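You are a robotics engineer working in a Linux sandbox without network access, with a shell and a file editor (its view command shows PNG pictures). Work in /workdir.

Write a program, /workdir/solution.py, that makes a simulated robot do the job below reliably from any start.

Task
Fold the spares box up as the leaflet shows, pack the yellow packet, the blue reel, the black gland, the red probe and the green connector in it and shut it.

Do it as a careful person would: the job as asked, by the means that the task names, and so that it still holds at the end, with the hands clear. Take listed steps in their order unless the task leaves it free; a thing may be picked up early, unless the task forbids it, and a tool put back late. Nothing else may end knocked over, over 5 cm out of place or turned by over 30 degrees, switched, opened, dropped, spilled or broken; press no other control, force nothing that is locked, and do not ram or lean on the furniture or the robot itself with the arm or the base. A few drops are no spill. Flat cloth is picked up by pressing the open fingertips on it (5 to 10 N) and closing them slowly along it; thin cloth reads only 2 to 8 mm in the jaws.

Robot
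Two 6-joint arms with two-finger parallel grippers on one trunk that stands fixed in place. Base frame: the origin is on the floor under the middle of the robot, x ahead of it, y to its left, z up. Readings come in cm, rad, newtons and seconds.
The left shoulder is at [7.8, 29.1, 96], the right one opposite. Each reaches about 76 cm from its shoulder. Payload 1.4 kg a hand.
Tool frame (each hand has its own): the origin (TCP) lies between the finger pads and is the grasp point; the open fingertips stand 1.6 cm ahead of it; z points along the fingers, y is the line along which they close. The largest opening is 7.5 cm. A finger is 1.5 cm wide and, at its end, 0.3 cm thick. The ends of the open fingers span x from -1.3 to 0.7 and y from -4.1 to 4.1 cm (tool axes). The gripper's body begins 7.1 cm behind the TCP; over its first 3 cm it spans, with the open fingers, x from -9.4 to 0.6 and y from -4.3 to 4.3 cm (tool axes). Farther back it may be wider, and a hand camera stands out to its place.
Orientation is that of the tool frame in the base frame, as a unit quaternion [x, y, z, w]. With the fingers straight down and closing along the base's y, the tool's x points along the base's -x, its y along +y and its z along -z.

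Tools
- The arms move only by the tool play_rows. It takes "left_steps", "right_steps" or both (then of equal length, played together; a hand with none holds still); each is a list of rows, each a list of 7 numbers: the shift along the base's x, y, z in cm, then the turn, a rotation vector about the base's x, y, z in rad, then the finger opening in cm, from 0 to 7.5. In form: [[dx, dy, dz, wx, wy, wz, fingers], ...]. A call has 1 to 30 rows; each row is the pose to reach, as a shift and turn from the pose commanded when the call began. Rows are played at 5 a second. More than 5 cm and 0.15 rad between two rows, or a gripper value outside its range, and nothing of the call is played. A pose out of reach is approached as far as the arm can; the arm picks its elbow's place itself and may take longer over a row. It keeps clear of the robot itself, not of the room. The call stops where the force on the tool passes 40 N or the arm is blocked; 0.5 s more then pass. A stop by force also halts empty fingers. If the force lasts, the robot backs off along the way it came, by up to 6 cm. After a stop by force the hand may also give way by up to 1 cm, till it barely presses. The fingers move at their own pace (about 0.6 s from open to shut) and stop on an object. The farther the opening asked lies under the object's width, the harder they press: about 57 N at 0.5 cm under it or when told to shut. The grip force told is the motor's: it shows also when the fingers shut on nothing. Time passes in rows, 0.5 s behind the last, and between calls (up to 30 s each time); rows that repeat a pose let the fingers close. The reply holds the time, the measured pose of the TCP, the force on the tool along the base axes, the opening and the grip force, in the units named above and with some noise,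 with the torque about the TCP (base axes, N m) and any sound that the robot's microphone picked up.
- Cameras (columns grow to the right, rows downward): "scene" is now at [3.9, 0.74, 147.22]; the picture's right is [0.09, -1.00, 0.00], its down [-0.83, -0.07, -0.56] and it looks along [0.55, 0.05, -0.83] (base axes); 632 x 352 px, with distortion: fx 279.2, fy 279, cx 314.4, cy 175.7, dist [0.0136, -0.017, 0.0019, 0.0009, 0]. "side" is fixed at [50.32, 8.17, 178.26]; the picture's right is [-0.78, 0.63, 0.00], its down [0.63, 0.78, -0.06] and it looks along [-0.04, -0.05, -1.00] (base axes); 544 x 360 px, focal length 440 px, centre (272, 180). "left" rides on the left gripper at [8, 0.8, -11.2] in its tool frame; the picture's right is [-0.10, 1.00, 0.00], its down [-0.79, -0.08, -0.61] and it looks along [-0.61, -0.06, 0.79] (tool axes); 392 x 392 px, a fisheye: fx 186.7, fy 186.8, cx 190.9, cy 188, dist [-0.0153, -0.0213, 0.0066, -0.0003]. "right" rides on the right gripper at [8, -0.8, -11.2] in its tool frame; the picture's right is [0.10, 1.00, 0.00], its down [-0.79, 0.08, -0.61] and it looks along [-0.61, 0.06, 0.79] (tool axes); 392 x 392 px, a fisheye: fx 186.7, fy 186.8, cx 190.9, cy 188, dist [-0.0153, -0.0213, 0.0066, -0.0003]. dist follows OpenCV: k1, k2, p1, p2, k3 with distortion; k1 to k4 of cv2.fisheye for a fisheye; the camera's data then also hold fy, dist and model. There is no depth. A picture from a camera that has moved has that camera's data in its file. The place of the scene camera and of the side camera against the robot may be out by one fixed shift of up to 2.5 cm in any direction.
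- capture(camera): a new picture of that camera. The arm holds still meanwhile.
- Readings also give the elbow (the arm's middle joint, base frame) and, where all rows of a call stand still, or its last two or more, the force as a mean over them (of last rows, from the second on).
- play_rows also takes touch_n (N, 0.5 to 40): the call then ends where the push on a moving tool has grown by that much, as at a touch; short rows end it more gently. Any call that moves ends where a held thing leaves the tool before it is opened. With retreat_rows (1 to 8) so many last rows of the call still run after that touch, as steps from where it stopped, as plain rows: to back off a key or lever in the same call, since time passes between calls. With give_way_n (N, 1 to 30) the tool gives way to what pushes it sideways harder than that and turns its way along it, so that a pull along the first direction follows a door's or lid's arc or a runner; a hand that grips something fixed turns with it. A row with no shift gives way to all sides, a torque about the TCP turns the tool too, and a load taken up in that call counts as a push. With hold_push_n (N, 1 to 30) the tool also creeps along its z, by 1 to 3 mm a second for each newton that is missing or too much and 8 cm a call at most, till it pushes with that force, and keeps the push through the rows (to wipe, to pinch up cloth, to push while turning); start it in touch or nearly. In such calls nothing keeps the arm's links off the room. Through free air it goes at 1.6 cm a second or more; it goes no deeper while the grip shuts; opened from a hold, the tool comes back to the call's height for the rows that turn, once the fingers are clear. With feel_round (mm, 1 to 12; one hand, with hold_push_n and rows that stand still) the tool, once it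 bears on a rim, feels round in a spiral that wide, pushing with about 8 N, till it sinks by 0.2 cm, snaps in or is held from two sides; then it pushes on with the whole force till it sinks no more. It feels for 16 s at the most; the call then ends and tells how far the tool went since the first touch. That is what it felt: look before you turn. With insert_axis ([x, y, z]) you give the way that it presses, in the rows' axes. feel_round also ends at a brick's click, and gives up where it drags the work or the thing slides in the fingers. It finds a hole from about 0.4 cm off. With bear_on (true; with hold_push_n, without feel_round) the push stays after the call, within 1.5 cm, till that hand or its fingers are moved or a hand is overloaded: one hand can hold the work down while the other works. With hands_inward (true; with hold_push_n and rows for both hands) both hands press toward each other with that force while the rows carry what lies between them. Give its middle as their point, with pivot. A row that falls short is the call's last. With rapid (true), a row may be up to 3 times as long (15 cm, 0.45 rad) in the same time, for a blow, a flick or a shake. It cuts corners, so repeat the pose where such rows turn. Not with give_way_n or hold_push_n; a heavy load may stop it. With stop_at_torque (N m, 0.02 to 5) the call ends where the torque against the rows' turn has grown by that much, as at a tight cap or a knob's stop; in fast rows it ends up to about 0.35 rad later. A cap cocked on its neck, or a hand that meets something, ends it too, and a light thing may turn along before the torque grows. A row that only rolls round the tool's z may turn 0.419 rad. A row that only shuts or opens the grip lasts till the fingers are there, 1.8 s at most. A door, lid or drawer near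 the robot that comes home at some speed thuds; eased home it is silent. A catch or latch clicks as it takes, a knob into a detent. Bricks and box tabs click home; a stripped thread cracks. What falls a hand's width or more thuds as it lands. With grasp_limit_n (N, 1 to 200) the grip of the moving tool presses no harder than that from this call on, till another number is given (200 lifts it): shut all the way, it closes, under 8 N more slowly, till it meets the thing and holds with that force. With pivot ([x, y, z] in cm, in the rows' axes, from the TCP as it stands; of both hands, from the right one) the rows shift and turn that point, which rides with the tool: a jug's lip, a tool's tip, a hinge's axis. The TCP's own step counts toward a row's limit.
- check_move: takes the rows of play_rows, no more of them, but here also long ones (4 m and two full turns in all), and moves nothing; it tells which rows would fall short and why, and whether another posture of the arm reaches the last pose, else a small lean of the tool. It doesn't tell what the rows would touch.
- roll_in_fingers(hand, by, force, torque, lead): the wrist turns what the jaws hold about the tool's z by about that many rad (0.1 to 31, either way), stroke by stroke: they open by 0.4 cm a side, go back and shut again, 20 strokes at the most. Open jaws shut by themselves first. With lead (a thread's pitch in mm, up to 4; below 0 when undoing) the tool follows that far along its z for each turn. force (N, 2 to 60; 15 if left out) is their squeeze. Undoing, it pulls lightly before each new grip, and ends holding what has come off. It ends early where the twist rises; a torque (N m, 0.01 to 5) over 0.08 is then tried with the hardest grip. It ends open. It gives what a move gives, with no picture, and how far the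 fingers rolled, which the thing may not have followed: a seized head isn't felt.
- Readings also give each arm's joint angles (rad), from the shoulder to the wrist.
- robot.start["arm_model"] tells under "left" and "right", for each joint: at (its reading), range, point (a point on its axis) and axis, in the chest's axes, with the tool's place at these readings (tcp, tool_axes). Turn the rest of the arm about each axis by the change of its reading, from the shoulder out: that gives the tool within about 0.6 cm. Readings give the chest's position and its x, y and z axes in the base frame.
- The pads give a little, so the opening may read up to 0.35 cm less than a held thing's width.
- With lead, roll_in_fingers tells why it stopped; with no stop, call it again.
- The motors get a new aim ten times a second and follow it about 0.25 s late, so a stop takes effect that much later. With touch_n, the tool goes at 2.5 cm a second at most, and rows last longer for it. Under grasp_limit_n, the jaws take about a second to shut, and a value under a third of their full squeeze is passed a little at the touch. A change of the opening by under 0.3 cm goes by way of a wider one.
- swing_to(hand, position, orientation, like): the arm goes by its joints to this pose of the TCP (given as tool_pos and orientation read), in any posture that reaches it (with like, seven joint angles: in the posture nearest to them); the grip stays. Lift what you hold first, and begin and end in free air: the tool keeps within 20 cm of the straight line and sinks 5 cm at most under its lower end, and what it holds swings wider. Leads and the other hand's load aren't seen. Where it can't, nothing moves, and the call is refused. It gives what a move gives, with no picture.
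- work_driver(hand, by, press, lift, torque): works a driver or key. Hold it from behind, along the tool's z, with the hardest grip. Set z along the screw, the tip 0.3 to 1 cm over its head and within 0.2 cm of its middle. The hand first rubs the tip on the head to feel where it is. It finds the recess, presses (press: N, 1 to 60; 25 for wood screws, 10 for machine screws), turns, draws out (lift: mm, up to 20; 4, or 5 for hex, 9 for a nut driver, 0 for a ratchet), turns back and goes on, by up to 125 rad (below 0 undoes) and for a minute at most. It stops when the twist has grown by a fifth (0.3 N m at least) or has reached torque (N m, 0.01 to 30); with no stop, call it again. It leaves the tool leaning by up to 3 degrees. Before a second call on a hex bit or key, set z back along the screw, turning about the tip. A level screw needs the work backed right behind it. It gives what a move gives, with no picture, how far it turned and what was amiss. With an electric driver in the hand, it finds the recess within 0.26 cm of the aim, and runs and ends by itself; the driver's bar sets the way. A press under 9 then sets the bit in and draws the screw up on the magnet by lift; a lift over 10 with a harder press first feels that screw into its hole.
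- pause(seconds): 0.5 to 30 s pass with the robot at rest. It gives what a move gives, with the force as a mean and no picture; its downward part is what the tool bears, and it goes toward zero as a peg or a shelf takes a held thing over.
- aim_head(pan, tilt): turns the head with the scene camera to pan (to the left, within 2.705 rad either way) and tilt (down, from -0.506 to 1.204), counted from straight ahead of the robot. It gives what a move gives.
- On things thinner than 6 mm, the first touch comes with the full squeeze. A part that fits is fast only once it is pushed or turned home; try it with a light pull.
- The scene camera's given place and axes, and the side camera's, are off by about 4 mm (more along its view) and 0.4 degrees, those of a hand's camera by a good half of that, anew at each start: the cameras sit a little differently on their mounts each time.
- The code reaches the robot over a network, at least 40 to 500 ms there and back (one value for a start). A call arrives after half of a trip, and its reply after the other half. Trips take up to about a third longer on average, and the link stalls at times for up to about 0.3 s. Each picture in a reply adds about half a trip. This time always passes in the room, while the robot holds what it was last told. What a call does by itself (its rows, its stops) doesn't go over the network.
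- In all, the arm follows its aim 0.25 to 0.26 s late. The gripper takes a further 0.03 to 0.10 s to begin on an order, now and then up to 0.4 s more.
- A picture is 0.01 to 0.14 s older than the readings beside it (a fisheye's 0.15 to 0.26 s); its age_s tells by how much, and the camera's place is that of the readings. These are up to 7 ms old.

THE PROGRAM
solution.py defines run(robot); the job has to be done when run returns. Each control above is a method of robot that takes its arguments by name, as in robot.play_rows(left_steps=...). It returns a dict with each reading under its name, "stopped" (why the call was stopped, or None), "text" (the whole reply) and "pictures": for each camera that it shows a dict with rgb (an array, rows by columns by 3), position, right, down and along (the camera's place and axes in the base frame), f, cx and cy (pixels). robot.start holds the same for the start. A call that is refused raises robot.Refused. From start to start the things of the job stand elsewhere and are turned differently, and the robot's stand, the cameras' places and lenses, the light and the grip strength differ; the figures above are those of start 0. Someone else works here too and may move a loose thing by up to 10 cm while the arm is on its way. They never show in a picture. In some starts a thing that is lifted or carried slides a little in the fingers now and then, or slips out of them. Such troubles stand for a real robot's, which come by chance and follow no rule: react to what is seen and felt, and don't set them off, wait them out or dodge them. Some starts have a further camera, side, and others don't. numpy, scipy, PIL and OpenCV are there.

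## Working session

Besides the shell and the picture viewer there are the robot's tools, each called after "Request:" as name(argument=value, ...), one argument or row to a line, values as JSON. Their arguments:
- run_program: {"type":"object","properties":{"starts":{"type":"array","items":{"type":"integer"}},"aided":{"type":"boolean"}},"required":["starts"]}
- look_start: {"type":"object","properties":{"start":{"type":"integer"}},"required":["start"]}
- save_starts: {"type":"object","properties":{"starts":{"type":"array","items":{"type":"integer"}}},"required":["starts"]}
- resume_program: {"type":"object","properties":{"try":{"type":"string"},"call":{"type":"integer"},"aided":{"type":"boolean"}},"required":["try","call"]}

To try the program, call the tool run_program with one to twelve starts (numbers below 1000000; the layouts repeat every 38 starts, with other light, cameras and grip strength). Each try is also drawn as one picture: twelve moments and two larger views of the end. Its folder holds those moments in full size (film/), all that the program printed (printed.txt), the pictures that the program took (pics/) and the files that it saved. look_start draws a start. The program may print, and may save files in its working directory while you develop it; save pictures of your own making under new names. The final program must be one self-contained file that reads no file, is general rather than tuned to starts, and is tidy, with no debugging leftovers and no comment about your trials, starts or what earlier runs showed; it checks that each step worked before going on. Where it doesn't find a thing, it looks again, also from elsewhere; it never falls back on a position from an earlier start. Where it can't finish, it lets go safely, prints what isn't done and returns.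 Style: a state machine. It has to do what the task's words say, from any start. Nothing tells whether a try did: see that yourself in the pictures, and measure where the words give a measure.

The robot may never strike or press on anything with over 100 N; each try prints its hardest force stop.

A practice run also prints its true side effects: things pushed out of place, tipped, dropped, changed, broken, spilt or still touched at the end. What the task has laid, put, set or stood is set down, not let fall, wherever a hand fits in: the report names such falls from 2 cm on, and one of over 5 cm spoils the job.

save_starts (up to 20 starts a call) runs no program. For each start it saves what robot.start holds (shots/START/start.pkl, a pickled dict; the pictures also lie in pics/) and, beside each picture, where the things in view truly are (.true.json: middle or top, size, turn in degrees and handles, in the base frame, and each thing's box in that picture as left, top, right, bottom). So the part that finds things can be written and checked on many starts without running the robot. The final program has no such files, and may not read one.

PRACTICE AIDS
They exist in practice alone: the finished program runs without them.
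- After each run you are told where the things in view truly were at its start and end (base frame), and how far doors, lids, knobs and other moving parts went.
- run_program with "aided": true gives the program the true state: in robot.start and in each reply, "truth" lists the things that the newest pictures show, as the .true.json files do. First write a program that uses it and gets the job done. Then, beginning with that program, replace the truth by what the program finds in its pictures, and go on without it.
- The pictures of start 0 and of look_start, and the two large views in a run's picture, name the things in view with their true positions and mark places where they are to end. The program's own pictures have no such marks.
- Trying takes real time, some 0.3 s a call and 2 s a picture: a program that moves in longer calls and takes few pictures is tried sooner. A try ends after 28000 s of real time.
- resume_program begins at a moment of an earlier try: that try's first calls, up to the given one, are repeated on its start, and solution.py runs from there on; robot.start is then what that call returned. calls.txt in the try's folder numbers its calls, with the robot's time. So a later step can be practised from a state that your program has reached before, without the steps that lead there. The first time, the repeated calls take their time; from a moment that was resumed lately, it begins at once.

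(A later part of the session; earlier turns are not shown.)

Request:
run_program(
  starts=[85,65,67,92,50,74,140,129],
  aided=true,
)

```text
start 85: the program ran to its end; ended at 621 s after 323 calls; force stops 0; side effects: none; picture: runs/073_start85/film.png
truly, at the start (base frame, cm): spares box middle [49.0, 10.4, 72.1], turned -175.0 degrees; yellow packet middle [58.5, 35.2, 73.0], turned 157.0 degrees; spares box inside top [49.0, 10.2, 72.3], turned -175.0 degrees; blue reel middle [48.7, 37.1, 72.9], turned -30.0 degrees; black gland middle [39.0, 34.2, 73.1], turned 119.0 degrees; red probe middle [31.3, 2.1, 73.0], turned -2.0 degrees; green connector middle [46.6, -25.9, 73.0], turned 1.0 degrees; spares box right back ear middle [38.2, -0.3, 72.1], turned to 0.0 degrees (shut 90.0, open 0.0); spares box right front ear middle [36.5, 19.1, 72.1], turned to -0.0 degrees (shut 90.0, open 0.0); spares box right side middle [37.3, 9.3, 72.1], turned to 0.0 degrees (shut 90.0, open 0.0); spares box right lid wing middle [40.1, -9.7, 72.1], turned to 0.0 degrees (shut 90.0, open 0.0); spares box inner wall middle [47.6, 25.8, 72.1], turned to -0.0 degrees (shut 90.0, open 0.0); spares box wall top middle [47.9, 23.0, 72.1], turned to -0.0 degrees (shut 90.0, open 0.0); spares box front wall middle [48.1, 20.1, 72.1], turned to -0.0 degrees (shut 90.0, open 0.0); spares box back wall middle [49.9, 0.7, 72.1], turned to -0.0 degrees (shut 90.0, open 0.0); spares box lid middle [50.7, -8.5, 72.1], turned to -0.0 degrees (shut 90.0, open 0.0)
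truly, at the end (base frame, cm): spares box middle [39.0, 0.2, 72.2], turned 172.0 degrees; yellow packet middle [58.5, 35.2, 73.0], turned 157.0 degrees; spares box inside top [39.0, 0.0, 72.3], turned 172.0 degrees; blue reel middle [48.7, 37.1, 72.9], turned -30.0 degrees; black gland middle [39.0, 34.2, 73.1], turned 119.0 degrees; red probe middle [31.7, 40.2, 73.0], turned 112.0 degrees; green connector middle [53.0, -31.1, 73.0], turned -2.0 degrees; spares box lid flap middle [35.1, -27.2, 72.2], turned to 0.6 degrees (shut 90.0, open 0.0); spares box inner wall middle [41.2, 15.5, 72.2], turned to 0.1 degrees (shut 90.0, open 0.0); spares box right lid wing middle [27.8, -17.7, 74.1], turned to 93.7 degrees (shut 90.0, open 0.0); spares box right front ear middle [28.8, 11.5, 72.2], turned to 0.1 degrees (shut 90.0, open 0.0); spares box wall top middle [40.8, 12.6, 72.2], turned to -0.1 degrees (shut 90.0, open 0.0); spares box lid middle [36.4, -18.6, 72.2], turned to 0.0 degrees (shut 90.0, open 0.0); spares box left lid wing middle [44.9, -20.1, 74.1], turned to 90.9 degrees (shut 90.0, open 0.0); spares box front wall middle [40.4, 9.8, 72.2], turned to -0.0 degrees (shut 90.0, open 0.0); surge arrester socket middle [37.0, -48.5, 74.3], turned -83.0 degrees
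truly, parts that move: spares box right back ear turns from 90 (shut) to 0 (open) degrees: 0 at the start, 0 to 0.2 on the way, 0.2 at the end; spares box right front ear turns from 90 (shut) to 0 (open) degrees: -0 at the start, -0 to 0.1 on the way, 0.1 at the end; spares box right side turns from 90 (shut) to 0 (open) degrees: 0 at the start, 0 to 0.5 on the way, 0.5 at the end; spares box right lid wing turns from 90 (shut) to 0 (open) degrees: 0 at the start, 0 to 159.4 on the way, 93.7 at the end; spares box inner wall turns from 90 (shut) to 0 (open) degrees: -0 at the start, -0 to 0.3 on the way, 0.1 at the end; spares box wall top turns from 90 (shut) to 0 (open) degrees: -0 at the start, -0.2 to -0 on the way, -0.1 at the end; spares box front wall turns from 90 (shut) to 0 (open) degrees: -0 at the start, -0 to -0 on the way, -0 at the end; spares box back wall turns from 90 (shut) to 0 (open) degrees: -0 at the start, -0.2 to -0 on the way, -0 at the end

start 65: the program crashed; ended at 21 s after 18 calls; force stops 0; side effects: none; picture: runs/073_start65/film.png
truly, at the start (base frame, cm): spares box middle [47.9, 10.5, 72.1], turned -170.0 degrees; yellow packet middle [34.3, 35.0, 73.0], turned 79.0 degrees; spares box inside top [48.0, 10.4, 72.3], turned -170.0 degrees; blue reel middle [64.6, 38.4, 72.9], turned -112.0 degrees; black gland middle [49.2, 35.3, 73.1], turned 127.0 degrees; red probe middle [54.0, -29.8, 73.0], turned -69.0 degrees; green connector middle [45.5, -38.1, 73.0], turned 150.0 degrees; surge arrester socket middle [37.0, -53.5, 74.3], turned -83.0 degrees; black plug-in fuse middle [35.0, -61.0, 73.1], turned -86.0 degrees; black fuse holder middle [50.0, -55.5, 75.1], turned -94.0 degrees; red plug-in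 fuse middle [35.0, -67.0, 73.1], turned -98.0 degrees; red fuse holder middle [50.0, -61.5, 75.1], turned -85.0 degrees; spares box right lid wing middle [40.7, -10.2, 72.1], turned to 0.0 degrees (shut 90.0, open 0.0); spares box inner wall middle [45.3, 25.8, 72.1], turned to -0.0 degrees (shut 90.0, open 0.0); spares box lid flap middle [52.6, -16.7, 72.1], turned to 0.0 degrees (shut 90.0, open 0.0)
truly, at the end (base frame, cm): spares box middle [47.9, 10.5, 72.1], turned -170.0 degrees; yellow packet middle [34.3, 35.0, 73.0], turned 79.0 degrees; spares box inside top [48.0, 10.4, 72.3], turned -170.0 degrees; blue reel middle [64.6, 38.4, 72.9], turned -112.0 degrees; black gland middle [49.2, 35.3, 73.1], turned 127.0 degrees; red probe middle [54.0, -29.8, 73.0], turned -69.0 degrees; green connector middle [45.5, -38.1, 73.0], turned 150.0 degrees; spares box right lid wing middle [40.7, -10.2, 72.1], turned to 0.0 degrees (shut 90.0, open 0.0); spares box inner wall middle [45.3, 25.8, 72.1], turned to -0.0 degrees (shut 90.0, open 0.0); spares box wall top middle [45.8, 23.0, 72.1], turned to -0.0 degrees (shut 90.0, open 0.0); spares box right front ear middle [34.8, 18.2, 72.1], turned to -0.0 degrees (shut 90.0, open 0.0); spares box lid flap middle [52.6, -16.7, 72.1], turned to 0.0 degrees (shut 90.0, open 0.0); spares box front wall middle [46.3, 20.1, 72.1], turned to -0.0 degrees (shut 90.0, open 0.0); spares box lid middle [51.1, -8.1, 72.1], turned to -0.0 degrees (shut 90.0, open 0.0); spares box right back ear middle [38.0, -1.0, 72.1], turned to 0.0 degrees (shut 90.0, open 0.0); spares box left front ear middle [57.8, 22.1, 72.1], turned to -0.0 degrees (shut 90.0, open 0.0)
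truly, parts that move: spares box right lid wing turns from 90 (shut) to 0 (open) degrees: 0 at the start, 0 to 0 on the way, 0 at the end; spares box inner wall turns from 90 (shut) to 0 (open) degrees: -0 at the start, -0 to -0 on the way, -0 at the end; spares box lid flap turns from 90 (shut) to 0 (open) degrees: 0 at the start, 0 to 0 on the way, 0 at the end; spares box right front ear turns from 90 (shut) to 0 (open) degrees: -0 at the start, -0 to -0 on the way, -0 at the end; spares box wall top turns from 90 (shut) to 0 (open) degrees: -0 at the start, -0 to -0 on the way, -0 at the end; spares box front wall turns from 90 (shut) to 0 (open) degrees: -0 at the start, -0 to -0 on the way, -0 at the end; spares box lid turns from 90 (shut) to 0 (open) degrees: -0 at the start, -0 to -0 on the way, -0 at the end; spares box right back ear turns from 90 (shut) to 0 (open) degrees: 0 at the start, 0 to 0 on the way, 0 at the end
table front 26.5 left 49.0 leaflet 68.0 G [0.5 0.7] t=7
  parts yel0.82 blu0.83 red0.80 gre0.71 bla0.73 35,36 65,39 50,36 54,-29 46,-38
Traceback (most recent call last):
  File "/workdir/snap/k/devjob.py", line 142, in main
    try: D.job=cls(robot); D.job.run()
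                           ~~~~~~~~~^^
  File "/workdir/snap/k/final.py", line 1779, in run
    self.state = getattr(self, self.state.name.lower())()
                 ~~~~~~~~~~~~~~~~~~~~~~~~~~~~~~~~~~~~~~^^
  File "/workdir/snap/k/final.py", line 1955, in clear
    bench.look()
    ~~~~~~~~~~^^
  File "/workdir/snap/k/final.py", line 1150, in look
    box, share = measure(self.watch(*stand), self.box, doubted | self.hoped)
                 ~~~~~~~^^^^^^^^^^^^^^^^^^^^^^^^^^^^^^^^^^^^^^^^^^^^^^^^^^^^
  File "/workdir/snap/k/devjob.py", line 92, in measure
    A=trueangles(); T=truebox(); e=difference(T,new.pose); log('look',views,before=(box.pose,box.angles),hoped=hoped,true=(T,A),got=(new.pose,new.angles))
  File "/workdir/snap/k/devjob.py", line 45, in trueangles
    b=D.T['spares box']; d=turn(Z,-b['yaw'])@(vec(*D.T[TN[n]]['pivot'])-vec(*b['centre'])); A[k]=D.T[TN[k]]['now']=bearing((abs(d[1])-7.15,d[2]))
                                                                                                 ~~~^^^^^^^
KeyError: 'spares box back wall'

Traceback (most recent call last):
  File "solution.py", line 24, in run
    def run(robot): main(robot)
                    ~~~~^^^^^^^
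  File "/workdir/snap/k/devjob.py", line 145, in main
    P('FINAL',D.job.step.name,D.job.trouble,angstr())
                                            ~~~~~~^^
  File "/workdir/snap/k/devjob.py", line 48, in angstr
    A=trueangles(); b=D.T.get('spares box')
  File "/workdir/snap/k/devjob.py", line 45, in trueangles
    b=D.T['spares box']; d=turn(Z,-b['yaw'])@(vec(*D.T[TN[n]]['pivot'])-vec(*b['centre'])); A[k]=D.T[TN[k]]['now']=bearing((abs(d[1])-7.15,d[2]))
                                                                                                 ~~~^^^^^^^
KeyError: 'spares box back wall'

start 67: the program ran to its end; ended at 643 s after 289 calls; force stops 1, the hardest at 40 N; side effects: none; picture: runs/073_start67/film.png
truly, at the start (base frame, cm): spares box middle [45.7, -9.7, 72.1], turned -173.0 degrees; yellow packet middle [57.2, 13.2, 73.0], turned -139.0 degrees; spares box inside top [45.7, -9.8, 72.3], turned -173.0 degrees; blue reel middle [60.9, 21.1, 72.9], turned 78.0 degrees; black gland middle [39.0, 24.4, 73.1], turned 165.0 degrees; red probe middle [62.6, -42.2, 73.0], turned -105.0 degrees; green connector middle [33.2, -25.1, 73.0], turned -71.0 degrees; spares box right back ear middle [35.3, -20.7, 72.1], turned to 0.0 degrees (shut 90.0, open 0.0); spares box right side middle [34.1, -11.1, 72.1], turned to 0.0 degrees (shut 90.0, open 0.0); spares box back wall middle [46.9, -19.3, 72.1], turned to -0.0 degrees (shut 90.0, open 0.0); spares box right lid wing middle [37.5, -30.0, 72.1], turned to 0.0 degrees (shut 90.0, open 0.0); spares box right front ear middle [32.9, -1.4, 72.1], turned to -0.0 degrees (shut 90.0, open 0.0); spares box lid middle [48.0, -28.4, 72.1], turned to -0.0 degrees (shut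 90.0, open 0.0); spares box front wall middle [44.5, 0.0, 72.1], turned to -0.0 degrees (shut 90.0, open 0.0); spares box wall top middle [44.2, 2.9, 72.1], turned to -0.0 degrees (shut 90.0, open 0.0); spares box left back ear middle [58.5, -17.9, 72.1], turned to 0.0 degrees (shut 90.0, open 0.0)
truly, at the end (base frame, cm): spares box middle [39.1, -0.4, 72.2], turned 176.0 degrees; yellow packet middle [51.8, 24.4, 73.0], turned 172.0 degrees; spares box inside top [39.1, -0.5, 72.3], turned 176.0 degrees; blue reel middle [60.9, 21.1, 72.9], turned 78.0 degrees; black gland middle [36.6, -43.0, 73.1], turned 34.0 degrees; red probe middle [62.6, -42.2, 73.0], turned -105.0 degrees; green connector middle [45.3, -47.2, 73.0], turned 157.0 degrees; spares box lid flap middle [37.1, -28.0, 72.2], turned to 0.9 degrees (shut 90.0, open 0.0); spares box right lid wing middle [29.1, -18.9, 74.1], turned to 93.2 degrees (shut 90.0, open 0.0); spares box inner wall middle [40.2, 15.1, 72.2], turned to 0.1 degrees (shut 90.0, open 0.0); spares box lid middle [37.7, -19.2, 72.1], turned to 0.0 degrees (shut 90.0, open 0.0); spares box wall top middle [40.0, 12.2, 72.2], turned to -0.1 degrees (shut 90.0, open 0.0); spares box right front ear middle [28.1, 10.2, 72.2], turned to 0.1 degrees (shut 90.0, open 0.0); spares box left lid wing middle [46.2, -20.2, 74.1], turned to 97.1 degrees (shut 90.0, open 0.0); spares box front wall middle [39.8, 9.3, 72.2], turned to 0.0 degrees (shut 90.0, open 0.0); spares box back wall middle [38.4, -10.1, 72.2], turned to -0.0 degrees (shut 90.0, open 0.0)
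truly, parts that move: spares box right back ear turns from 90 (shut) to 0 (open) degrees: 0 at the start, 0 to 0.1 on the way, 0 at the end; spares box right side turns from 90 (shut) to 0 (open) degrees: 0 at the start, 0 to 0.1 on the way, 0 at the end; spares box back wall turns from 90 (shut) to 0 (open) degrees: -0 at the start, -0.1 to -0 on the way, -0 at the end; spares box right lid wing turns from 90 (shut) to 0 (open) degrees: 0 at the start, 0 to 157.5 on the way, 93.2 at the end; spares box right front ear turns from 90 (shut) to 0 (open) degrees: -0 at the start, -0 to 0.1 on the way, 0.1 at the end; spares box lid turns from 90 (shut) to 0 (open) degrees: -0 at the start, -0 to 0.1 on the way, 0 at the end; spares box front wall turns from 90 (shut) to 0 (open) degrees: -0 at the start, -0 to -0 on the way, 0 at the end; spares box wall top turns from 90 (shut) to 0 (open) degrees: -0 at the start, -0.1 to -0 on the way, -0.1 at the end

start 92: the program ran to its end; ended at 689 s after 312 calls; force stops 0; side effects: none; picture: runs/073_start92/film.png
truly, at the start (base frame, cm): spares box middle [46.2, -10.8, 72.1], turned 170.0 degrees; yellow packet middle [36.5, 21.9, 73.0], turned -141.0 degrees; spares box inside top [46.1, -11.0, 72.3], turned 170.0 degrees; blue reel middle [51.8, 19.7, 72.9], turned -176.0 degrees; black gland middle [58.6, 22.4, 73.1], turned 3.0 degrees; red probe middle [56.0, -41.7, 73.0], turned 170.0 degrees; green connector middle [42.5, -54.4, 73.0], turned -51.0 degrees; spares box right lid wing middle [32.3, -27.8, 72.1], turned to 0.0 degrees (shut 90.0, open 0.0); spares box right back ear middle [32.9, -18.2, 72.1], turned to 0.0 degrees (shut 90.0, open 0.0); spares box lid middle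 [42.8, -29.4, 72.1], turned to -0.0 degrees (shut 90.0, open 0.0); spares box back wall middle [44.4, -20.4, 72.1], turned to -0.0 degrees (shut 90.0, open 0.0); spares box right side middle [34.6, -8.7, 72.1], turned to 0.0 degrees (shut 90.0, open 0.0); spares box lid flap middle [41.3, -38.0, 72.1], turned to 0.0 degrees (shut 90.0, open 0.0); spares box left lid wing middle [53.2, -31.6, 72.1], turned to 0.0 degrees (shut 90.0, open 0.0); spares box left back ear middle [56.0, -22.4, 72.1], turned to 0.0 degrees (shut 90.0, open 0.0); spares box right front ear middle [36.4, 0.9, 72.1], turned to -0.0 degrees (shut 90.0, open 0.0)
truly, at the end (base frame, cm): spares box middle [38.5, 0.1, 72.1], turned 169.0 degrees; yellow packet middle [35.0, -47.0, 73.0], turned 114.0 degrees; spares box inside top [38.5, 0.0, 72.3], turned 169.0 degrees; blue reel middle [50.9, 26.3, 72.9], turned 179.0 degrees; black gland middle [57.1, 18.4, 73.1], turned -49.0 degrees; red probe middle [50.4, -48.6, 73.0], turned 167.0 degrees; green connector middle [42.5, -54.4, 73.0], turned -51.0 degrees; spares box lid flap middle [33.2, -27.0, 72.2], turned to 0.8 degrees (shut 90.0, open 0.0); spares box left lid wing middle [43.6, -20.4, 74.1], turned to 83.4 degrees (shut 90.0, open 0.0); spares box inner wall middle [41.5, 15.3, 72.2], turned to 0.1 degrees (shut 90.0, open 0.0); spares box lid middle [34.9, -18.4, 72.2], turned to -0.0 degrees (shut 90.0, open 0.0); spares box right lid wing middle [26.5, -17.1, 74.1], turned to 94.6 degrees (shut 90.0, open 0.0); spares box right front ear middle [28.9, 11.9, 72.2], turned to 0.1 degrees (shut 90.0, open 0.0); spares box wall top middle [40.9, 12.5, 72.2], turned to -0.0 degrees (shut 90.0, open 0.0); spares box front wall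 middle [40.4, 9.7, 72.2], turned to 0.0 degrees (shut 90.0, open 0.0); spares box back wall middle [36.7, -9.4, 72.2], turned to 0.0 degrees (shut 90.0, open 0.0)
truly, parts that move: spares box right lid wing turns from 90 (shut) to 0 (open) degrees: 0 at the start, 0 to 159.7 on the way, 94.6 at the end; spares box right back ear turns from 90 (shut) to 0 (open) degrees: 0 at the start, 0 to 0.2 on the way, 0.2 at the end; spares box lid turns from 90 (shut) to 0 (open) degrees: -0 at the start, -0.1 to 0.3 on the way, -0 at the end; spares box back wall turns from 90 (shut) to 0 (open) degrees: -0 at the start, -0.5 to -0 on the way, 0 at the end; spares box right side turns from 90 (shut) to 0 (open) degrees: 0 at the start, 0 to 0.1 on the way, 0 at the end; spares box lid flap turns from 90 (shut) to 0 (open) degrees: 0 at the start, 0 to 0.9 on the way, 0.8 at the end; spares box left lid wing turns from 90 (shut) to 0 (open) degrees: 0 at the start, 0 to 126.3 on the way, 83.4 at the end; spares box left back ear turns from 90 (shut) to 0 (open) degrees: 0 at the start, 0 to 0.2 on the way, 0.2 at the end

start 50: the program ran to its end; ended at 549 s after 278 calls; force stops 0; side effects: none; picture: runs/073_start50/film.png
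truly, at the start (base frame, cm): spares box middle [50.8, 4.6, 72.1], turned 175.0 degrees; yellow packet middle [41.2, 27.7, 73.0], turned -8.0 degrees; spares box inside top [50.8, 4.4, 72.3], turned 175.0 degrees; blue reel middle [75.4, 37.2, 72.9], turned 34.0 degrees; black gland middle [51.4, 29.5, 73.1], turned -36.0 degrees; red probe middle [40.6, -31.0, 73.0], turned -19.0 degrees; green connector middle [70.0, -31.4, 73.0], turned 90.0 degrees; surge arrester socket middle [47.0, -53.5, 74.3], turned -83.0 degrees; black plug-in fuse middle [45.0, -61.0, 73.1], turned -86.0 degrees; red plug-in fuse middle [45.0, -67.0, 73.1], turned -98.0 degrees; black fuse holder middle [60.0, -55.5, 75.1], turned -94.0 degrees; red fuse holder middle [60.0, -61.5, 75.1], turned -85.0 degrees; spares box lid flap middle [48.5, -23.0, 72.1], turned to 0.0 degrees (shut 90.0, open 0.0); spares box right lid wing middle [38.6, -13.7, 72.1], turned to 0.0 degrees (shut 90.0, open 0.0); spares box lid middle [49.2, -14.3, 72.1], turned to -0.0 degrees (shut 90.0, open 0.0)
truly, at the end (base frame, cm): spares box middle [42.2, 0.5, 72.2], turned 170.0 degrees; yellow packet middle [41.1, 34.0, 73.0], turned 6.0 degrees; spares box inside top [42.2, 0.3, 72.3], turned 170.0 degrees; blue reel middle [66.9, 36.4, 72.9], turned 33.0 degrees; black gland middle [51.4, 29.5, 73.1], turned -36.0 degrees; red probe middle [41.3, -39.5, 73.0], turned -106.0 degrees; green connector middle [53.3, -36.5, 73.0], turned 84.0 degrees; spares box lid flap middle [37.6, -26.8, 72.2], turned to 0.6 degrees (shut 90.0, open 0.0); spares box inner wall middle [44.8, 15.7, 72.2], turned to 0.0 degrees (shut 90.0, open 0.0); spares box wall top middle [44.3, 12.9, 72.2], turned to -0.0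 degrees (shut 90.0, open 0.0); spares box right front ear middle [32.3, 12.1, 72.2], turned to 0.1 degrees (shut 90.0, open 0.0); spares box right lid wing middle [30.4, -17.0, 74.1], turned to 90.6 degrees (shut 90.0, open 0.0); spares box lid middle [39.1, -18.2, 72.1], turned to 0.0 degrees (shut 90.0, open 0.0); spares box left lid wing middle [48.4, -20.1, 73.9], turned to 65.5 degrees (shut 90.0, open 0.0); spares box front wall middle [43.8, 10.1, 72.2], turned to -0.1 degrees (shut 90.0, open 0.0); spares box back wall middle [40.6, -9.1, 72.2], turned to 0.0 degrees (shut 90.0, open 0.0)
truly, parts that move: spares box lid flap turns from 90 (shut) to 0 (open) degrees: 0 at the start, 0 to 0.6 on the way, 0.6 at the end; spares box right lid wing turns from 90 (shut) to 0 (open) degrees: 0 at the start, 0 to 153.7 on the way, 90.6 at the end; spares box lid turns from 90 (shut) to 0 (open) degrees: -0 at the start, -0 to 0.1 on the way, 0 at the end; spares box right front ear turns from 90 (shut) to 0 (open) degrees: -0 at the start, -0 to 0.1 on the way, 0.1 at the end; spares box inner wall turns from 90 (shut) to 0 (open) degrees: -0 at the start, -0 to 0.2 on the way, 0 at the end; spares box wall top turns from 90 (shut) to 0 (open) degrees: -0 at the start, -0.1 to -0 on the way, -0 at the end; spares box front wall turns from 90 (shut) to 0 (open) degrees: -0 at the start, -0.1 to -0 on the way, -0.1 at the end; spares box right side turns from 90 (shut) to 0 (open) degrees: 0 at the start, 0 to 0 on the way, 0 at the end

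start 74: the program ran to its end; ended at 617 s after 308 calls; force stops 0; side effects: none; picture: runs/073_start74/film.png
truly, at the start (base frame, cm): spares box middle [50.0, -20.2, 72.1], turned -28.0 degrees; yellow packet middle [63.5, 19.6, 73.0], turned -40.0 degrees; spares box inside top [50.1, -20.1, 72.3], turned -28.0 degrees; blue reel middle [41.7, 5.9, 72.9], turned 10.0 degrees; black gland middle [40.6, 19.8, 73.1], turned 13.0 degrees; red probe middle [43.4, -52.9, 73.0], turned -30.0 degrees; green connector middle [33.3, -40.9, 73.0], turned -69.0 degrees; spares box left front ear middle [35.1, -23.4, 72.1], turned to -0.0 degrees (shut 90.0, open 0.0); spares box inner wall middle [42.8, -33.9, 72.1], turned to -0.0 degrees (shut 90.0, open 0.0); spares box wall top middle [44.1, -31.4, 72.1], turned to -0.0 degrees (shut 90.0, open 0.0); spares box left side middle [39.6, -14.8, 72.1], turned to 0.0 degrees (shut 90.0, open 0.0); spares box front wall middle [45.5, -28.8, 72.1], turned to -0.0 degrees (shut 90.0, open 0.0); spares box left back ear middle [44.1, -6.2, 72.1], turned to 0.0 degrees (shut 90.0, open 0.0); spares box right front ear middle [55.8, -34.3, 72.1], turned to -0.0 degrees (shut 90.0, open 0.0); spares box back wall middle [54.5, -11.6, 72.1], turned to -0.0 degrees (shut 90.0, open 0.0); spares box right side middle [60.4, -25.6, 72.1], turned to 0.0 degrees (shut 90.0, open 0.0)
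truly, at the end (base frame, cm): spares box middle [39.2, -6.6, 72.2], turned 2.0 degrees; yellow packet middle [50.9, -46.3, 73.0], turned 160.0 degrees; spares box inside top [39.2, -6.5, 72.3], turned 2.0 degrees; blue reel middle [36.3, -60.0, 72.9], turned -29.0 degrees; black gland middle [54.1, 25.3, 73.1], turned 85.0 degrees; red probe middle [43.4, -52.9, 73.0], turned -30.0 degrees; green connector middle [33.3, -40.9, 73.0], turned -69.0 degrees; spares box lid flap middle [38.4, 21.0, 72.2], turned to 0.6 degrees (shut 90.0, open 0.0); spares box inner wall middle [39.7, -22.1, 72.2], turned to 0.1 degrees (shut 90.0, open 0.0); spares box left lid wing middle [30.1, 12.3, 74.1], turned to 95.1 degrees (shut 90.0, open 0.0); spares box wall top middle [39.6, -19.2, 72.2], turned to -0.1 degrees (shut 90.0, open 0.0); spares box lid middle [38.7, 12.3, 72.1], turned to 0.0 degrees (shut 90.0, open 0.0); spares box left front ear middle [27.8, -16.7, 72.2], turned to 0.2 degrees (shut 90.0, open 0.0); spares box front wall middle [39.5, -16.4, 72.2], turned to 0.0 degrees (shut 90.0, open 0.0); spares box right lid wing middle [47.1, 12.8, 74.1], turned to 96.7 degrees (shut 90.0, open 0.0); spares box right front ear middle [51.2, -16.0, 72.2], turned to 0.0 degrees (shut 90.0, open 0.0)
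truly, parts that move: spares box left front ear turns from 90 (shut) to 0 (open) degrees: -0 at the start, -0 to 0.2 on the way, 0.2 at the end; spares box inner wall turns from 90 (shut) to 0 (open) degrees: -0 at the start, -0 to 0.2 on the way, 0.1 at the end; spares box wall top turns from 90 (shut) to 0 (open) degrees: -0 at the start, -0.1 to -0 on the way, -0.1 at the end; spares box left side turns from 90 (shut) to 0 (open) degrees: 0 at the start, 0 to 0.2 on the way, 0.1 at the end; spares box front wall turns from 90 (shut) to 0 (open) degrees: -0 at the start, -0 to 0.1 on the way, 0 at the end; spares box left back ear turns from 90 (shut) to 0 (open) degrees: 0 at the start, 0 to 0.2 on the way, 0.1 at the end; spares box right front ear turns from 90 (shut) to 0 (open) degrees: -0 at the start, -0 to -0 on the way, 0 at the end; spares box back wall turns from 90 (shut) to 0 (open) degrees: -0 at the start, -0.2 to -0 on the way, -0.1 at the end

start 140: the program ran to its end; ended at 692 s after 368 calls; force stops 0; side effects: none; picture: runs/073_start140/film.png
truly, at the start (base frame, cm): spares box middle [35.8, 6.0, 72.1], turned 176.0 degrees; yellow packet middle [42.2, 29.3, 73.0], turned 75.0 degrees; spares box inside top [35.8, 5.9, 72.3], turned 176.0 degrees; blue reel middle [52.6, 25.9, 72.9], turned -140.0 degrees; black gland middle [36.5, 40.8, 73.1], turned 116.0 degrees; red probe middle [49.6, -24.9, 73.0], turned 46.0 degrees; green connector middle [36.6, -39.8, 73.0], turned 40.0 degrees; spares box right front ear middle [24.8, 16.5, 72.1], turned to -0.0 degrees (shut 90.0, open 0.0); spares box front wall middle [36.5, 15.7, 72.1], turned to -0.0 degrees (shut 90.0, open 0.0); spares box wall top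 middle [36.7, 18.6, 72.1], turned to -0.0 degrees (shut 90.0, open 0.0); spares box inner wall middle [36.9, 21.5, 72.1], turned to -0.0 degrees (shut 90.0, open 0.0); spares box right back ear middle [23.5, -2.8, 72.1], turned to 0.0 degrees (shut 90.0, open 0.0); spares box right lid wing middle [23.9, -12.4, 72.1], turned to 0.0 degrees (shut 90.0, open 0.0); spares box right side middle [24.1, 6.8, 72.1], turned to 0.0 degrees (shut 90.0, open 0.0); spares box back wall middle [35.2, -3.7, 72.1], turned to -0.0 degrees (shut 90.0, open 0.0); spares box lid middle [34.6, -12.9, 72.1], turned to -0.0 degrees (shut 90.0, open 0.0)
truly, at the end (base frame, cm): spares box middle [38.3, -0.1, 72.2], turned 170.0 degrees; yellow packet middle [42.2, 29.3, 73.0], turned 75.0 degrees; spares box inside top [38.3, -0.3, 72.3], turned 170.0 degrees; blue reel middle [52.6, 25.9, 72.9], turned -140.0 degrees; black gland middle [36.5, 40.8, 73.1], turned 116.0 degrees; red probe middle [53.6, -31.1, 73.0], turned 91.0 degrees; green connector middle [36.6, -39.8, 73.0], turned 40.0 degrees; spares box lid flap middle [33.4, -27.4, 72.2], turned to 0.7 degrees (shut 90.0, open 0.0); spares box inner wall middle [41.1, 15.1, 72.2], turned to 0.1 degrees (shut 90.0, open 0.0); spares box right front ear middle [28.6, 11.6, 72.2], turned to 0.0 degrees (shut 90.0, open 0.0); spares box wall top middle [40.6, 12.3, 72.2], turned to -0.0 degrees (shut 90.0, open 0.0); spares box right lid wing middle [26.6, -17.5, 74.1], turned to 96.3 degrees (shut 90.0, open 0.0); spares box lid middle [35.0, -18.8, 72.2], turned to 0.0 degrees (shut 90.0, open 0.0); spares box left lid wing middle [44.4, -20.8, 73.8], turned to 61.3 degrees (shut 90.0, open 0.0); spares box front wall middle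 [40.1, 9.4, 72.2], turned to 0.0 degrees (shut 90.0, open 0.0); surge arrester socket middle [32.0, -53.5, 74.3], turned -83.0 degrees
truly, parts that move: spares box right front ear turns from 90 (shut) to 0 (open) degrees: -0 at the start, -0 to 0.1 on the way, 0 at the end; spares box front wall turns from 90 (shut) to 0 (open) degrees: -0 at the start, -0 to 0.1 on the way, 0 at the end; spares box wall top turns from 90 (shut) to 0 (open) degrees: -0 at the start, -0.1 to -0 on the way, -0 at the end; spares box inner wall turns from 90 (shut) to 0 (open) degrees: -0 at the start, -0 to 0.2 on the way, 0.1 at the end; spares box right back ear turns from 90 (shut) to 0 (open) degrees: 0 at the start, 0 to 0.2 on the way, 0.1 at the end; spares box right lid wing turns from 90 (shut) to 0 (open) degrees: 0 at the start, 0 to 162.6 on the way, 96.3 at the end; spares box right side turns from 90 (shut) to 0 (open) degrees: 0 at the start, 0 to 0.8 on the way, 0.7 at the end; spares box back wall turns from 90 (shut) to 0 (open) degrees: -0 at the start, -0.5 to 0.1 on the way, -0 at the end

start 129: the program ran to its end; ended at 751 s after 375 calls; force stops 0; side effects: none; picture: runs/073_start129/film.png
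truly, at the start (base frame, cm): spares box middle [46.5, -10.3, 72.1], turned -29.0 degrees; yellow packet middle [43.2, 19.6, 73.0], turned -161.0 degrees; spares box inside top [46.6, -10.1, 72.3], turned -29.0 degrees; blue reel middle [34.8, 20.6, 72.9], turned -84.0 degrees; black gland middle [47.7, 27.8, 73.1], turned -148.0 degrees; red probe middle [44.7, -52.2, 73.0], turned -106.0 degrees; green connector middle [51.1, -33.5, 73.0], turned 73.0 degrees; spares box inner wall middle [39.0, -23.8, 72.1], turned to -0.0 degrees (shut 90.0, open 0.0); spares box wall top middle [40.4, -21.3, 72.1], turned to -0.0 degrees (shut 90.0, open 0.0); spares box front wall middle [41.8, -18.8, 72.1], turned to -0.0 degrees (shut 90.0, open 0.0); spares box left front ear middle [31.6, -13.1, 72.1], turned to -0.0 degrees (shut 90.0, open 0.0); spares box right front ear middle [52.0, -24.5, 72.1], turned to -0.0 degrees (shut 90.0, open 0.0); spares box left back ear middle [41.0, 3.9, 72.1], turned to 0.0 degrees (shut 90.0, open 0.0); spares box left side middle [36.3, -4.6, 72.1], turned to 0.0 degrees (shut 90.0, open 0.0); spares box left lid wing middle [46.6, 11.7, 72.1], turned to 0.0 degrees (shut 90.0, open 0.0); spares box right side middle [56.8, -16.0, 72.1], turned to 0.0 degrees (shut 90.0, open 0.0)
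truly, at the end (base frame, cm): spares box middle [37.7, -2.3, 72.2], turned 6.0 degrees; yellow packet middle [57.0, 28.1, 73.0], turned 177.0 degrees; spares box inside top [37.7, -2.1, 72.3], turned 6.0 degrees; blue reel middle [28.7, 32.9, 72.9], turned -43.0 degrees; black gland middle [33.8, -31.4, 73.1], turned 88.0 degrees; red probe middle [44.7, -52.2, 73.0], turned -106.0 degrees; green connector middle [51.1, -33.5, 73.0], turned 73.0 degrees; spares box lid flap middle [34.9, 25.2, 72.2], turned to 0.7 degrees (shut 90.0, open 0.0); spares box inner wall middle [39.4, -17.7, 72.2], turned to 0.1 degrees (shut 90.0, open 0.0); spares box wall top middle [39.1, -14.8, 72.2], turned to -0.1 degrees (shut 90.0, open 0.0); spares box left lid wing middle [27.3, 16.0, 74.1], turned to 96.1 degrees (shut 90.0, open 0.0); spares box left front ear middle [27.1, -13.2, 72.2], turned to 0.0 degrees (shut 90.0, open 0.0); spares box lid middle [35.8, 16.5, 72.2], turned to 0.0 degrees (shut 90.0, open 0.0); spares box front wall middle [38.8, -12.0, 72.2], turned to 0.0 degrees (shut 90.0, open 0.0); spares box right lid wing middle [45.0, 17.8, 74.0], turned to 72.9 degrees (shut 90.0, open 0.0); spares box right front ear middle [50.4, -10.8, 72.2], turned to 0.0 degrees (shut 90.0, open 0.0)
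truly, parts that move: spares box inner wall turns from 90 (shut) to 0 (open) degrees: -0 at the start, -0 to 0.2 on the way, 0.1 at the end; spares box wall top turns from 90 (shut) to 0 (open) degrees: -0 at the start, -0.1 to -0 on the way, -0.1 at the end; spares box front wall turns from 90 (shut) to 0 (open) degrees: -0 at the start, -0 to -0 on the way, 0 at the end; spares box left front ear turns from 90 (shut) to 0 (open) degrees: -0 at the start, -0 to -0 on the way, 0 at the end; spares box right front ear turns from 90 (shut) to 0 (open) degrees: -0 at the start, -0 to 0.1 on the way, 0 at the end; spares box left back ear turns from 90 (shut) to 0 (open) degrees: 0 at the start, 0 to 0.2 on the way, 0.2 at the end; spares box left side turns from 90 (shut) to 0 (open) degrees: 0 at the start, 0 to 0.2 on the way, 0.2 at the end; spares box left lid wing turns from 90 (shut) to 0 (open) degrees: 0 at the start, 0 to 162.3 on the way, 96.1 at the end
```

```bash
cd /workdir && sed -i "s/A\[k\]=D.T\[TN\[k\]\]\['now'\]=bearing/A[k]=D.T.setdefault(TN[k],{'name':TN[k]})['now']=bearing/" src/devjob.py; for s in 85 67 92 50 74 140 129; do echo "== $s"; awk '/pinch_over/{p=1} p&&NF{print} !p&&/look/{l=l" "$3} END{print l}' runs/073_start$s/printed.txt | grep -v '^END\|^FINAL\|^pinch_over\|^drag' | sed 's/ @[-0-9.,]* t[0-9.]* gap.*//; s/^ *//' | tr '\n' '|' | sed 's/|</\n</g' | tr -s ' ' | cut -c1-190; echo; done
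```

```text
== 85
<right (-1, 20, 0) 2.5>|peak gap 1.23 f0 tips [ 5.5 20.2 0.3] [ 6.4 20.2 1.2] RW=159|look 349s RW=100/94 @39.8,0.4,178 
<right (1, 0, 0) 4.5>|peak gap 1.91 f22 tips [-7.9 20.8 3.3] [-6.6 20.7 1.9] LW=78|look 395s LW=42/43 @36.7,0.5,176 |look 419s @39.3,-0.0,175 |look 444s @40.4,-0.1,175 |look 468s @39.9,0.2,1
<right (1, 0, 0) 4.1>|STOP 255 row 14 (right hand): the arm was blocked (hand on something outside); [0.4, -0.7, -0.5] [-0.1, -0.1, 0.1]|recover|look 508s LW=50/54 @38.0,0.5,171 |look 531s @
<right (1, 0, 0) 3.7>|peak gap 0.99 f10 tips [-5.3 21.1 0.9] [-4.5 21. 0.2] LW=153|look 621s LW=90/91 @39.0,-0.6,172 |@48.9,9.7,185 @41.6,1.7,181 @40.1,0.3,180 LW=13/13 LW=32/32 RW=9/11 RW=2

== 67
<right (-1, 0, 0) 2.2>|peak gap 1.63 f18 tips [ 6.5 20.6 2.3] [ 7.7 20.6 3.5] RW=90|look 384s RW=50/52 @42.1,-1.5,181 |look 411s @39.8,-0.0,181 
<right (-1, 10, 0) 2.3>|STOP 203 row 8 (right hand): the held thing left the tool; the commanded pose [0.6, -0.2, -0.1] [-0.5, 0.5, 1.0]|peak gap 0.95 f6 tips [ 5.6 20. 0.4] [ 6.3 20. 1.1] R
<right (1, 0, 0) 5.0>|STOP 225 row 8 (right hand): the force on the tool passed its limit at 40 N (t [0.5, -0.3, -0.1] [0.2, -0.1, 0.1]|recover|look 512s LW=36/36 @39.5,0.1,180 
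<right (1, 0, 0) 4.3>|STOP 246 row 7 (right hand): the held thing left the tool; the commanded pose [-0.4, 0.9, 0.6] [0.6, -0.4, 0.5]|peak gap 0.78 f0 tips [-5.8 20.8 0.9] [-5.3 20.8 0.4] LW
<right (1, 0, 0) 3.5>|peak gap 0.94 f8 tips [-5.5 20.7 1.1] [-4.8 20.7 0.4] LW=162|look 641s LW=94/97 @39.1,0.1,176 |@45.7,-9.3,187 @40.9,-2.1,183 LW=14/14 LW=23/24 LW=36/37 RW=17/19 RW=34/3

== 92
<right (-1, 0, 1.5) 2.0>|STOP 208 row 8 (right hand): the held thing left the tool; the commanded pose [0.0, 0.3, 0.6] [-1.8, -0.7, 1.6]|peak gap 1.09 f0 tips [ 5.8 22.1 0.3] [ 6.6 22.1 1. ]
<right (-1, 20, -1.5) 1.5>|peak gap 0.91 f9 tips [ 5.6 18.6 0.6] [ 6.2 18.6 1.2] RW=160|look 523s RW=100/95 @40.6,0.7,184 
<right (1, 0, 0) 5.0>|STOP 244 row 14 (right hand): the arm was blocked (hand on something outside); [-1.0, 0.2, -0.5] [0.1, -0.3, -0.2]|recover|look 568s LW=45/42 @39.0,0.7,181 
<right (1, 0, 0) 5.0>|STOP 264 row 14 (right hand): the arm was blocked (hand on something outside); [-0.4, 1.6, 0.4] [1.4, -0.1, 0.3]|recover|look 613s LW=48/46 @37.5,1.0,177 |look 638s @40
<right (1, 0, 0) 4.9>|STOP 299 row 9 (right hand): the arm was blocked; the commanded pose is now th [0.2, -1.3, 0.4] [-0.5, 1.1, 1.7]|recover|look 687s LW=82/83 @38.0,0.5,169 |@45.7,-10.5,1

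== 50
<right (-1, 20, -1.5) 0.8>|STOP 189 row 8 (right hand): the held thing left the tool; the commanded pose [-0.1, 0.1, -0.3] [-0.4, -0.2, 3.2]|peak gap 0.89 f8 tips [ 5.9 18.5 0.4] [ 6.5 18.4 
<right (1, 0, 0) 4.2>|STOP 210 row 13 (right hand): the arm was blocked (hand on something outside); [-0.1, -0.2, -0.4] [-0.2, 0.4, 0.0]|recover|look 437s LW=34/34 @44.3,0.3,177 
<right (1, 0, 0) 4.5>|STOP 230 row 13 (right hand): the arm was blocked (hand on something outside); [0.5, 0.8, -0.3] [0.2, 0.4, 0.1]|recover|look 477s LW=40/41 @43.5,0.5,173 |look 502s @45.
<right (1, 0, 0) 4.5>|STOP 263 row 13 (right hand): the held thing left the tool; the commanded pose [1.3, 0.3, 0.5] [1.2, 0.0, 0.2]|STOP 265 row 8 (right hand): the arm was blocked (hand on

== 74
<left (1, 20, -1.5) 1.9>|peak gap 0.87 f0 tips [-7.9 21.9 0.8] [-7.3 21.9 0.1] LW=125|look 450s LW=70/72 @41.1,-7.2,354 |look 476s @40.1,-6.8,357 
<left (1, 20, 0) 1.8>|peak gap 0.89 f8 tips [-6.4 20.2 0.8] [-5.7 20.2 0.2] LW=161|look 519s LW=96/96 @40.1,-6.8,357 
<left (1, 0, 0) 4.1>|peak gap 0.84 f0 tips [ 6. 20.1 0.7] [ 5.4 20.1 0.1] RW=122|look 550s RW=70/72 @37.8,-7.0,359 |look 573s @40.4,-6.9,360 
<left (1, 0, 0) 5.0>|STOP 295 row 9 (left hand): the held thing left the tool; the commanded pose i [-1.7, 0.7, 2.1] [1.0, 0.4, 1.2]|peak gap 0.97 f9 tips [ 5.2 20.3 0.7] [ 4.5 20.3 0.1] RW=

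== 140
<right (-1, 10, 0) 2.2>|peak gap 1.16 f0 tips [ 6.4 20.2 0.3] [ 7.2 20.2 1.1] RW=145|look 446s RW=88/86 @39.1,1.2,178 
<right (-1, 20, 0) 2.3>|peak gap 0.90 f8 tips [ 5.1 20.1 0.4] [ 5.8 20.1 1. ] RW=163|look 489s RW=103/97 @39.1,1.2,178 
<right (1, 0, 0) 4.4>|STOP 263 row 14 (right hand): the arm was blocked (hand on something outside); [-0.9, -0.1, 0.3] [0.9, -0.3, 1.0]|recover|look 528s LW=39/41 @38.2,1.5,174 |look 551s @3
<right (1, 0, 0) 4.8>|STOP 309 row 14 (right hand): the arm was blocked (hand on something outside); [0.2, -0.6, 0.2] [0.2, -0.6, 0.1]|recover|look 611s LW=46/49 @37.7,0.0,174 |look 632s @40
<right (1, 0, 0) 4.6>|STOP 355 row 14 (right hand): the arm was blocked (hand on something outside); [0.7, 0.6, 0.7] [1.2, -1.7, 0.5]|recover|look 692s LW=58/61 @38.8,0.7,170 |@36.2,6.9,176 

== 129
<left (1, 0, 0) 2.0>|peak gap 2.08 f23 tips [-8.5 21. 3.2] [-7.1 20.9 1.6] LW=68|look 519s LW=30/30 @41.7,-3.2,353 |look 546s @40.0,-1.5,360 
<left (1, 0, 0) 2.6>|peak gap 1.38 f22 tips [-7.2 20.8 3.1] [-6.3 20.8 2.1] LW=92|look 589s LW=82/84 @41.1,-1.8,358 
<left (1, 20, 0) 2.5>|peak gap 0.92 f6 tips [-6.1 20.2 0.8] [-5.5 20.2 0.2] LW=162|look 633s LW=100/97 @41.0,-1.8,358 
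<left (1, 0, 0) 5.0>|peak gap 2.20 f24 tips [ 8.2 19.7 3. ] [ 6.7 19.6 1.4] RW=66|look 665s RW=37/37 @39.2,-2.1,360 
<left (1, 0, 0) 5.0>|peak gap 2.13 f22 tips [ 7.5 19.5 2.9] [ 6. 19.4 1.4] RW=79|look 696s RW=46/46 @36.2,-2.4,2 |look 719s @40.0,-2.0,2 
<left (1, 0, 0) 5.0>|peak gap 0.75 f0 tips [ 5.5 19.7 0.5] [ 4.9 19.6 -0. ] RW=124|look 750s RW=72/73 @38.2,-2.7,6 |@47.0,-10.8,331 @41.8,-2.1,353 @40.5,-2.3,357 RW=17/17 RW=30/30 LW=7/8 LW=
```

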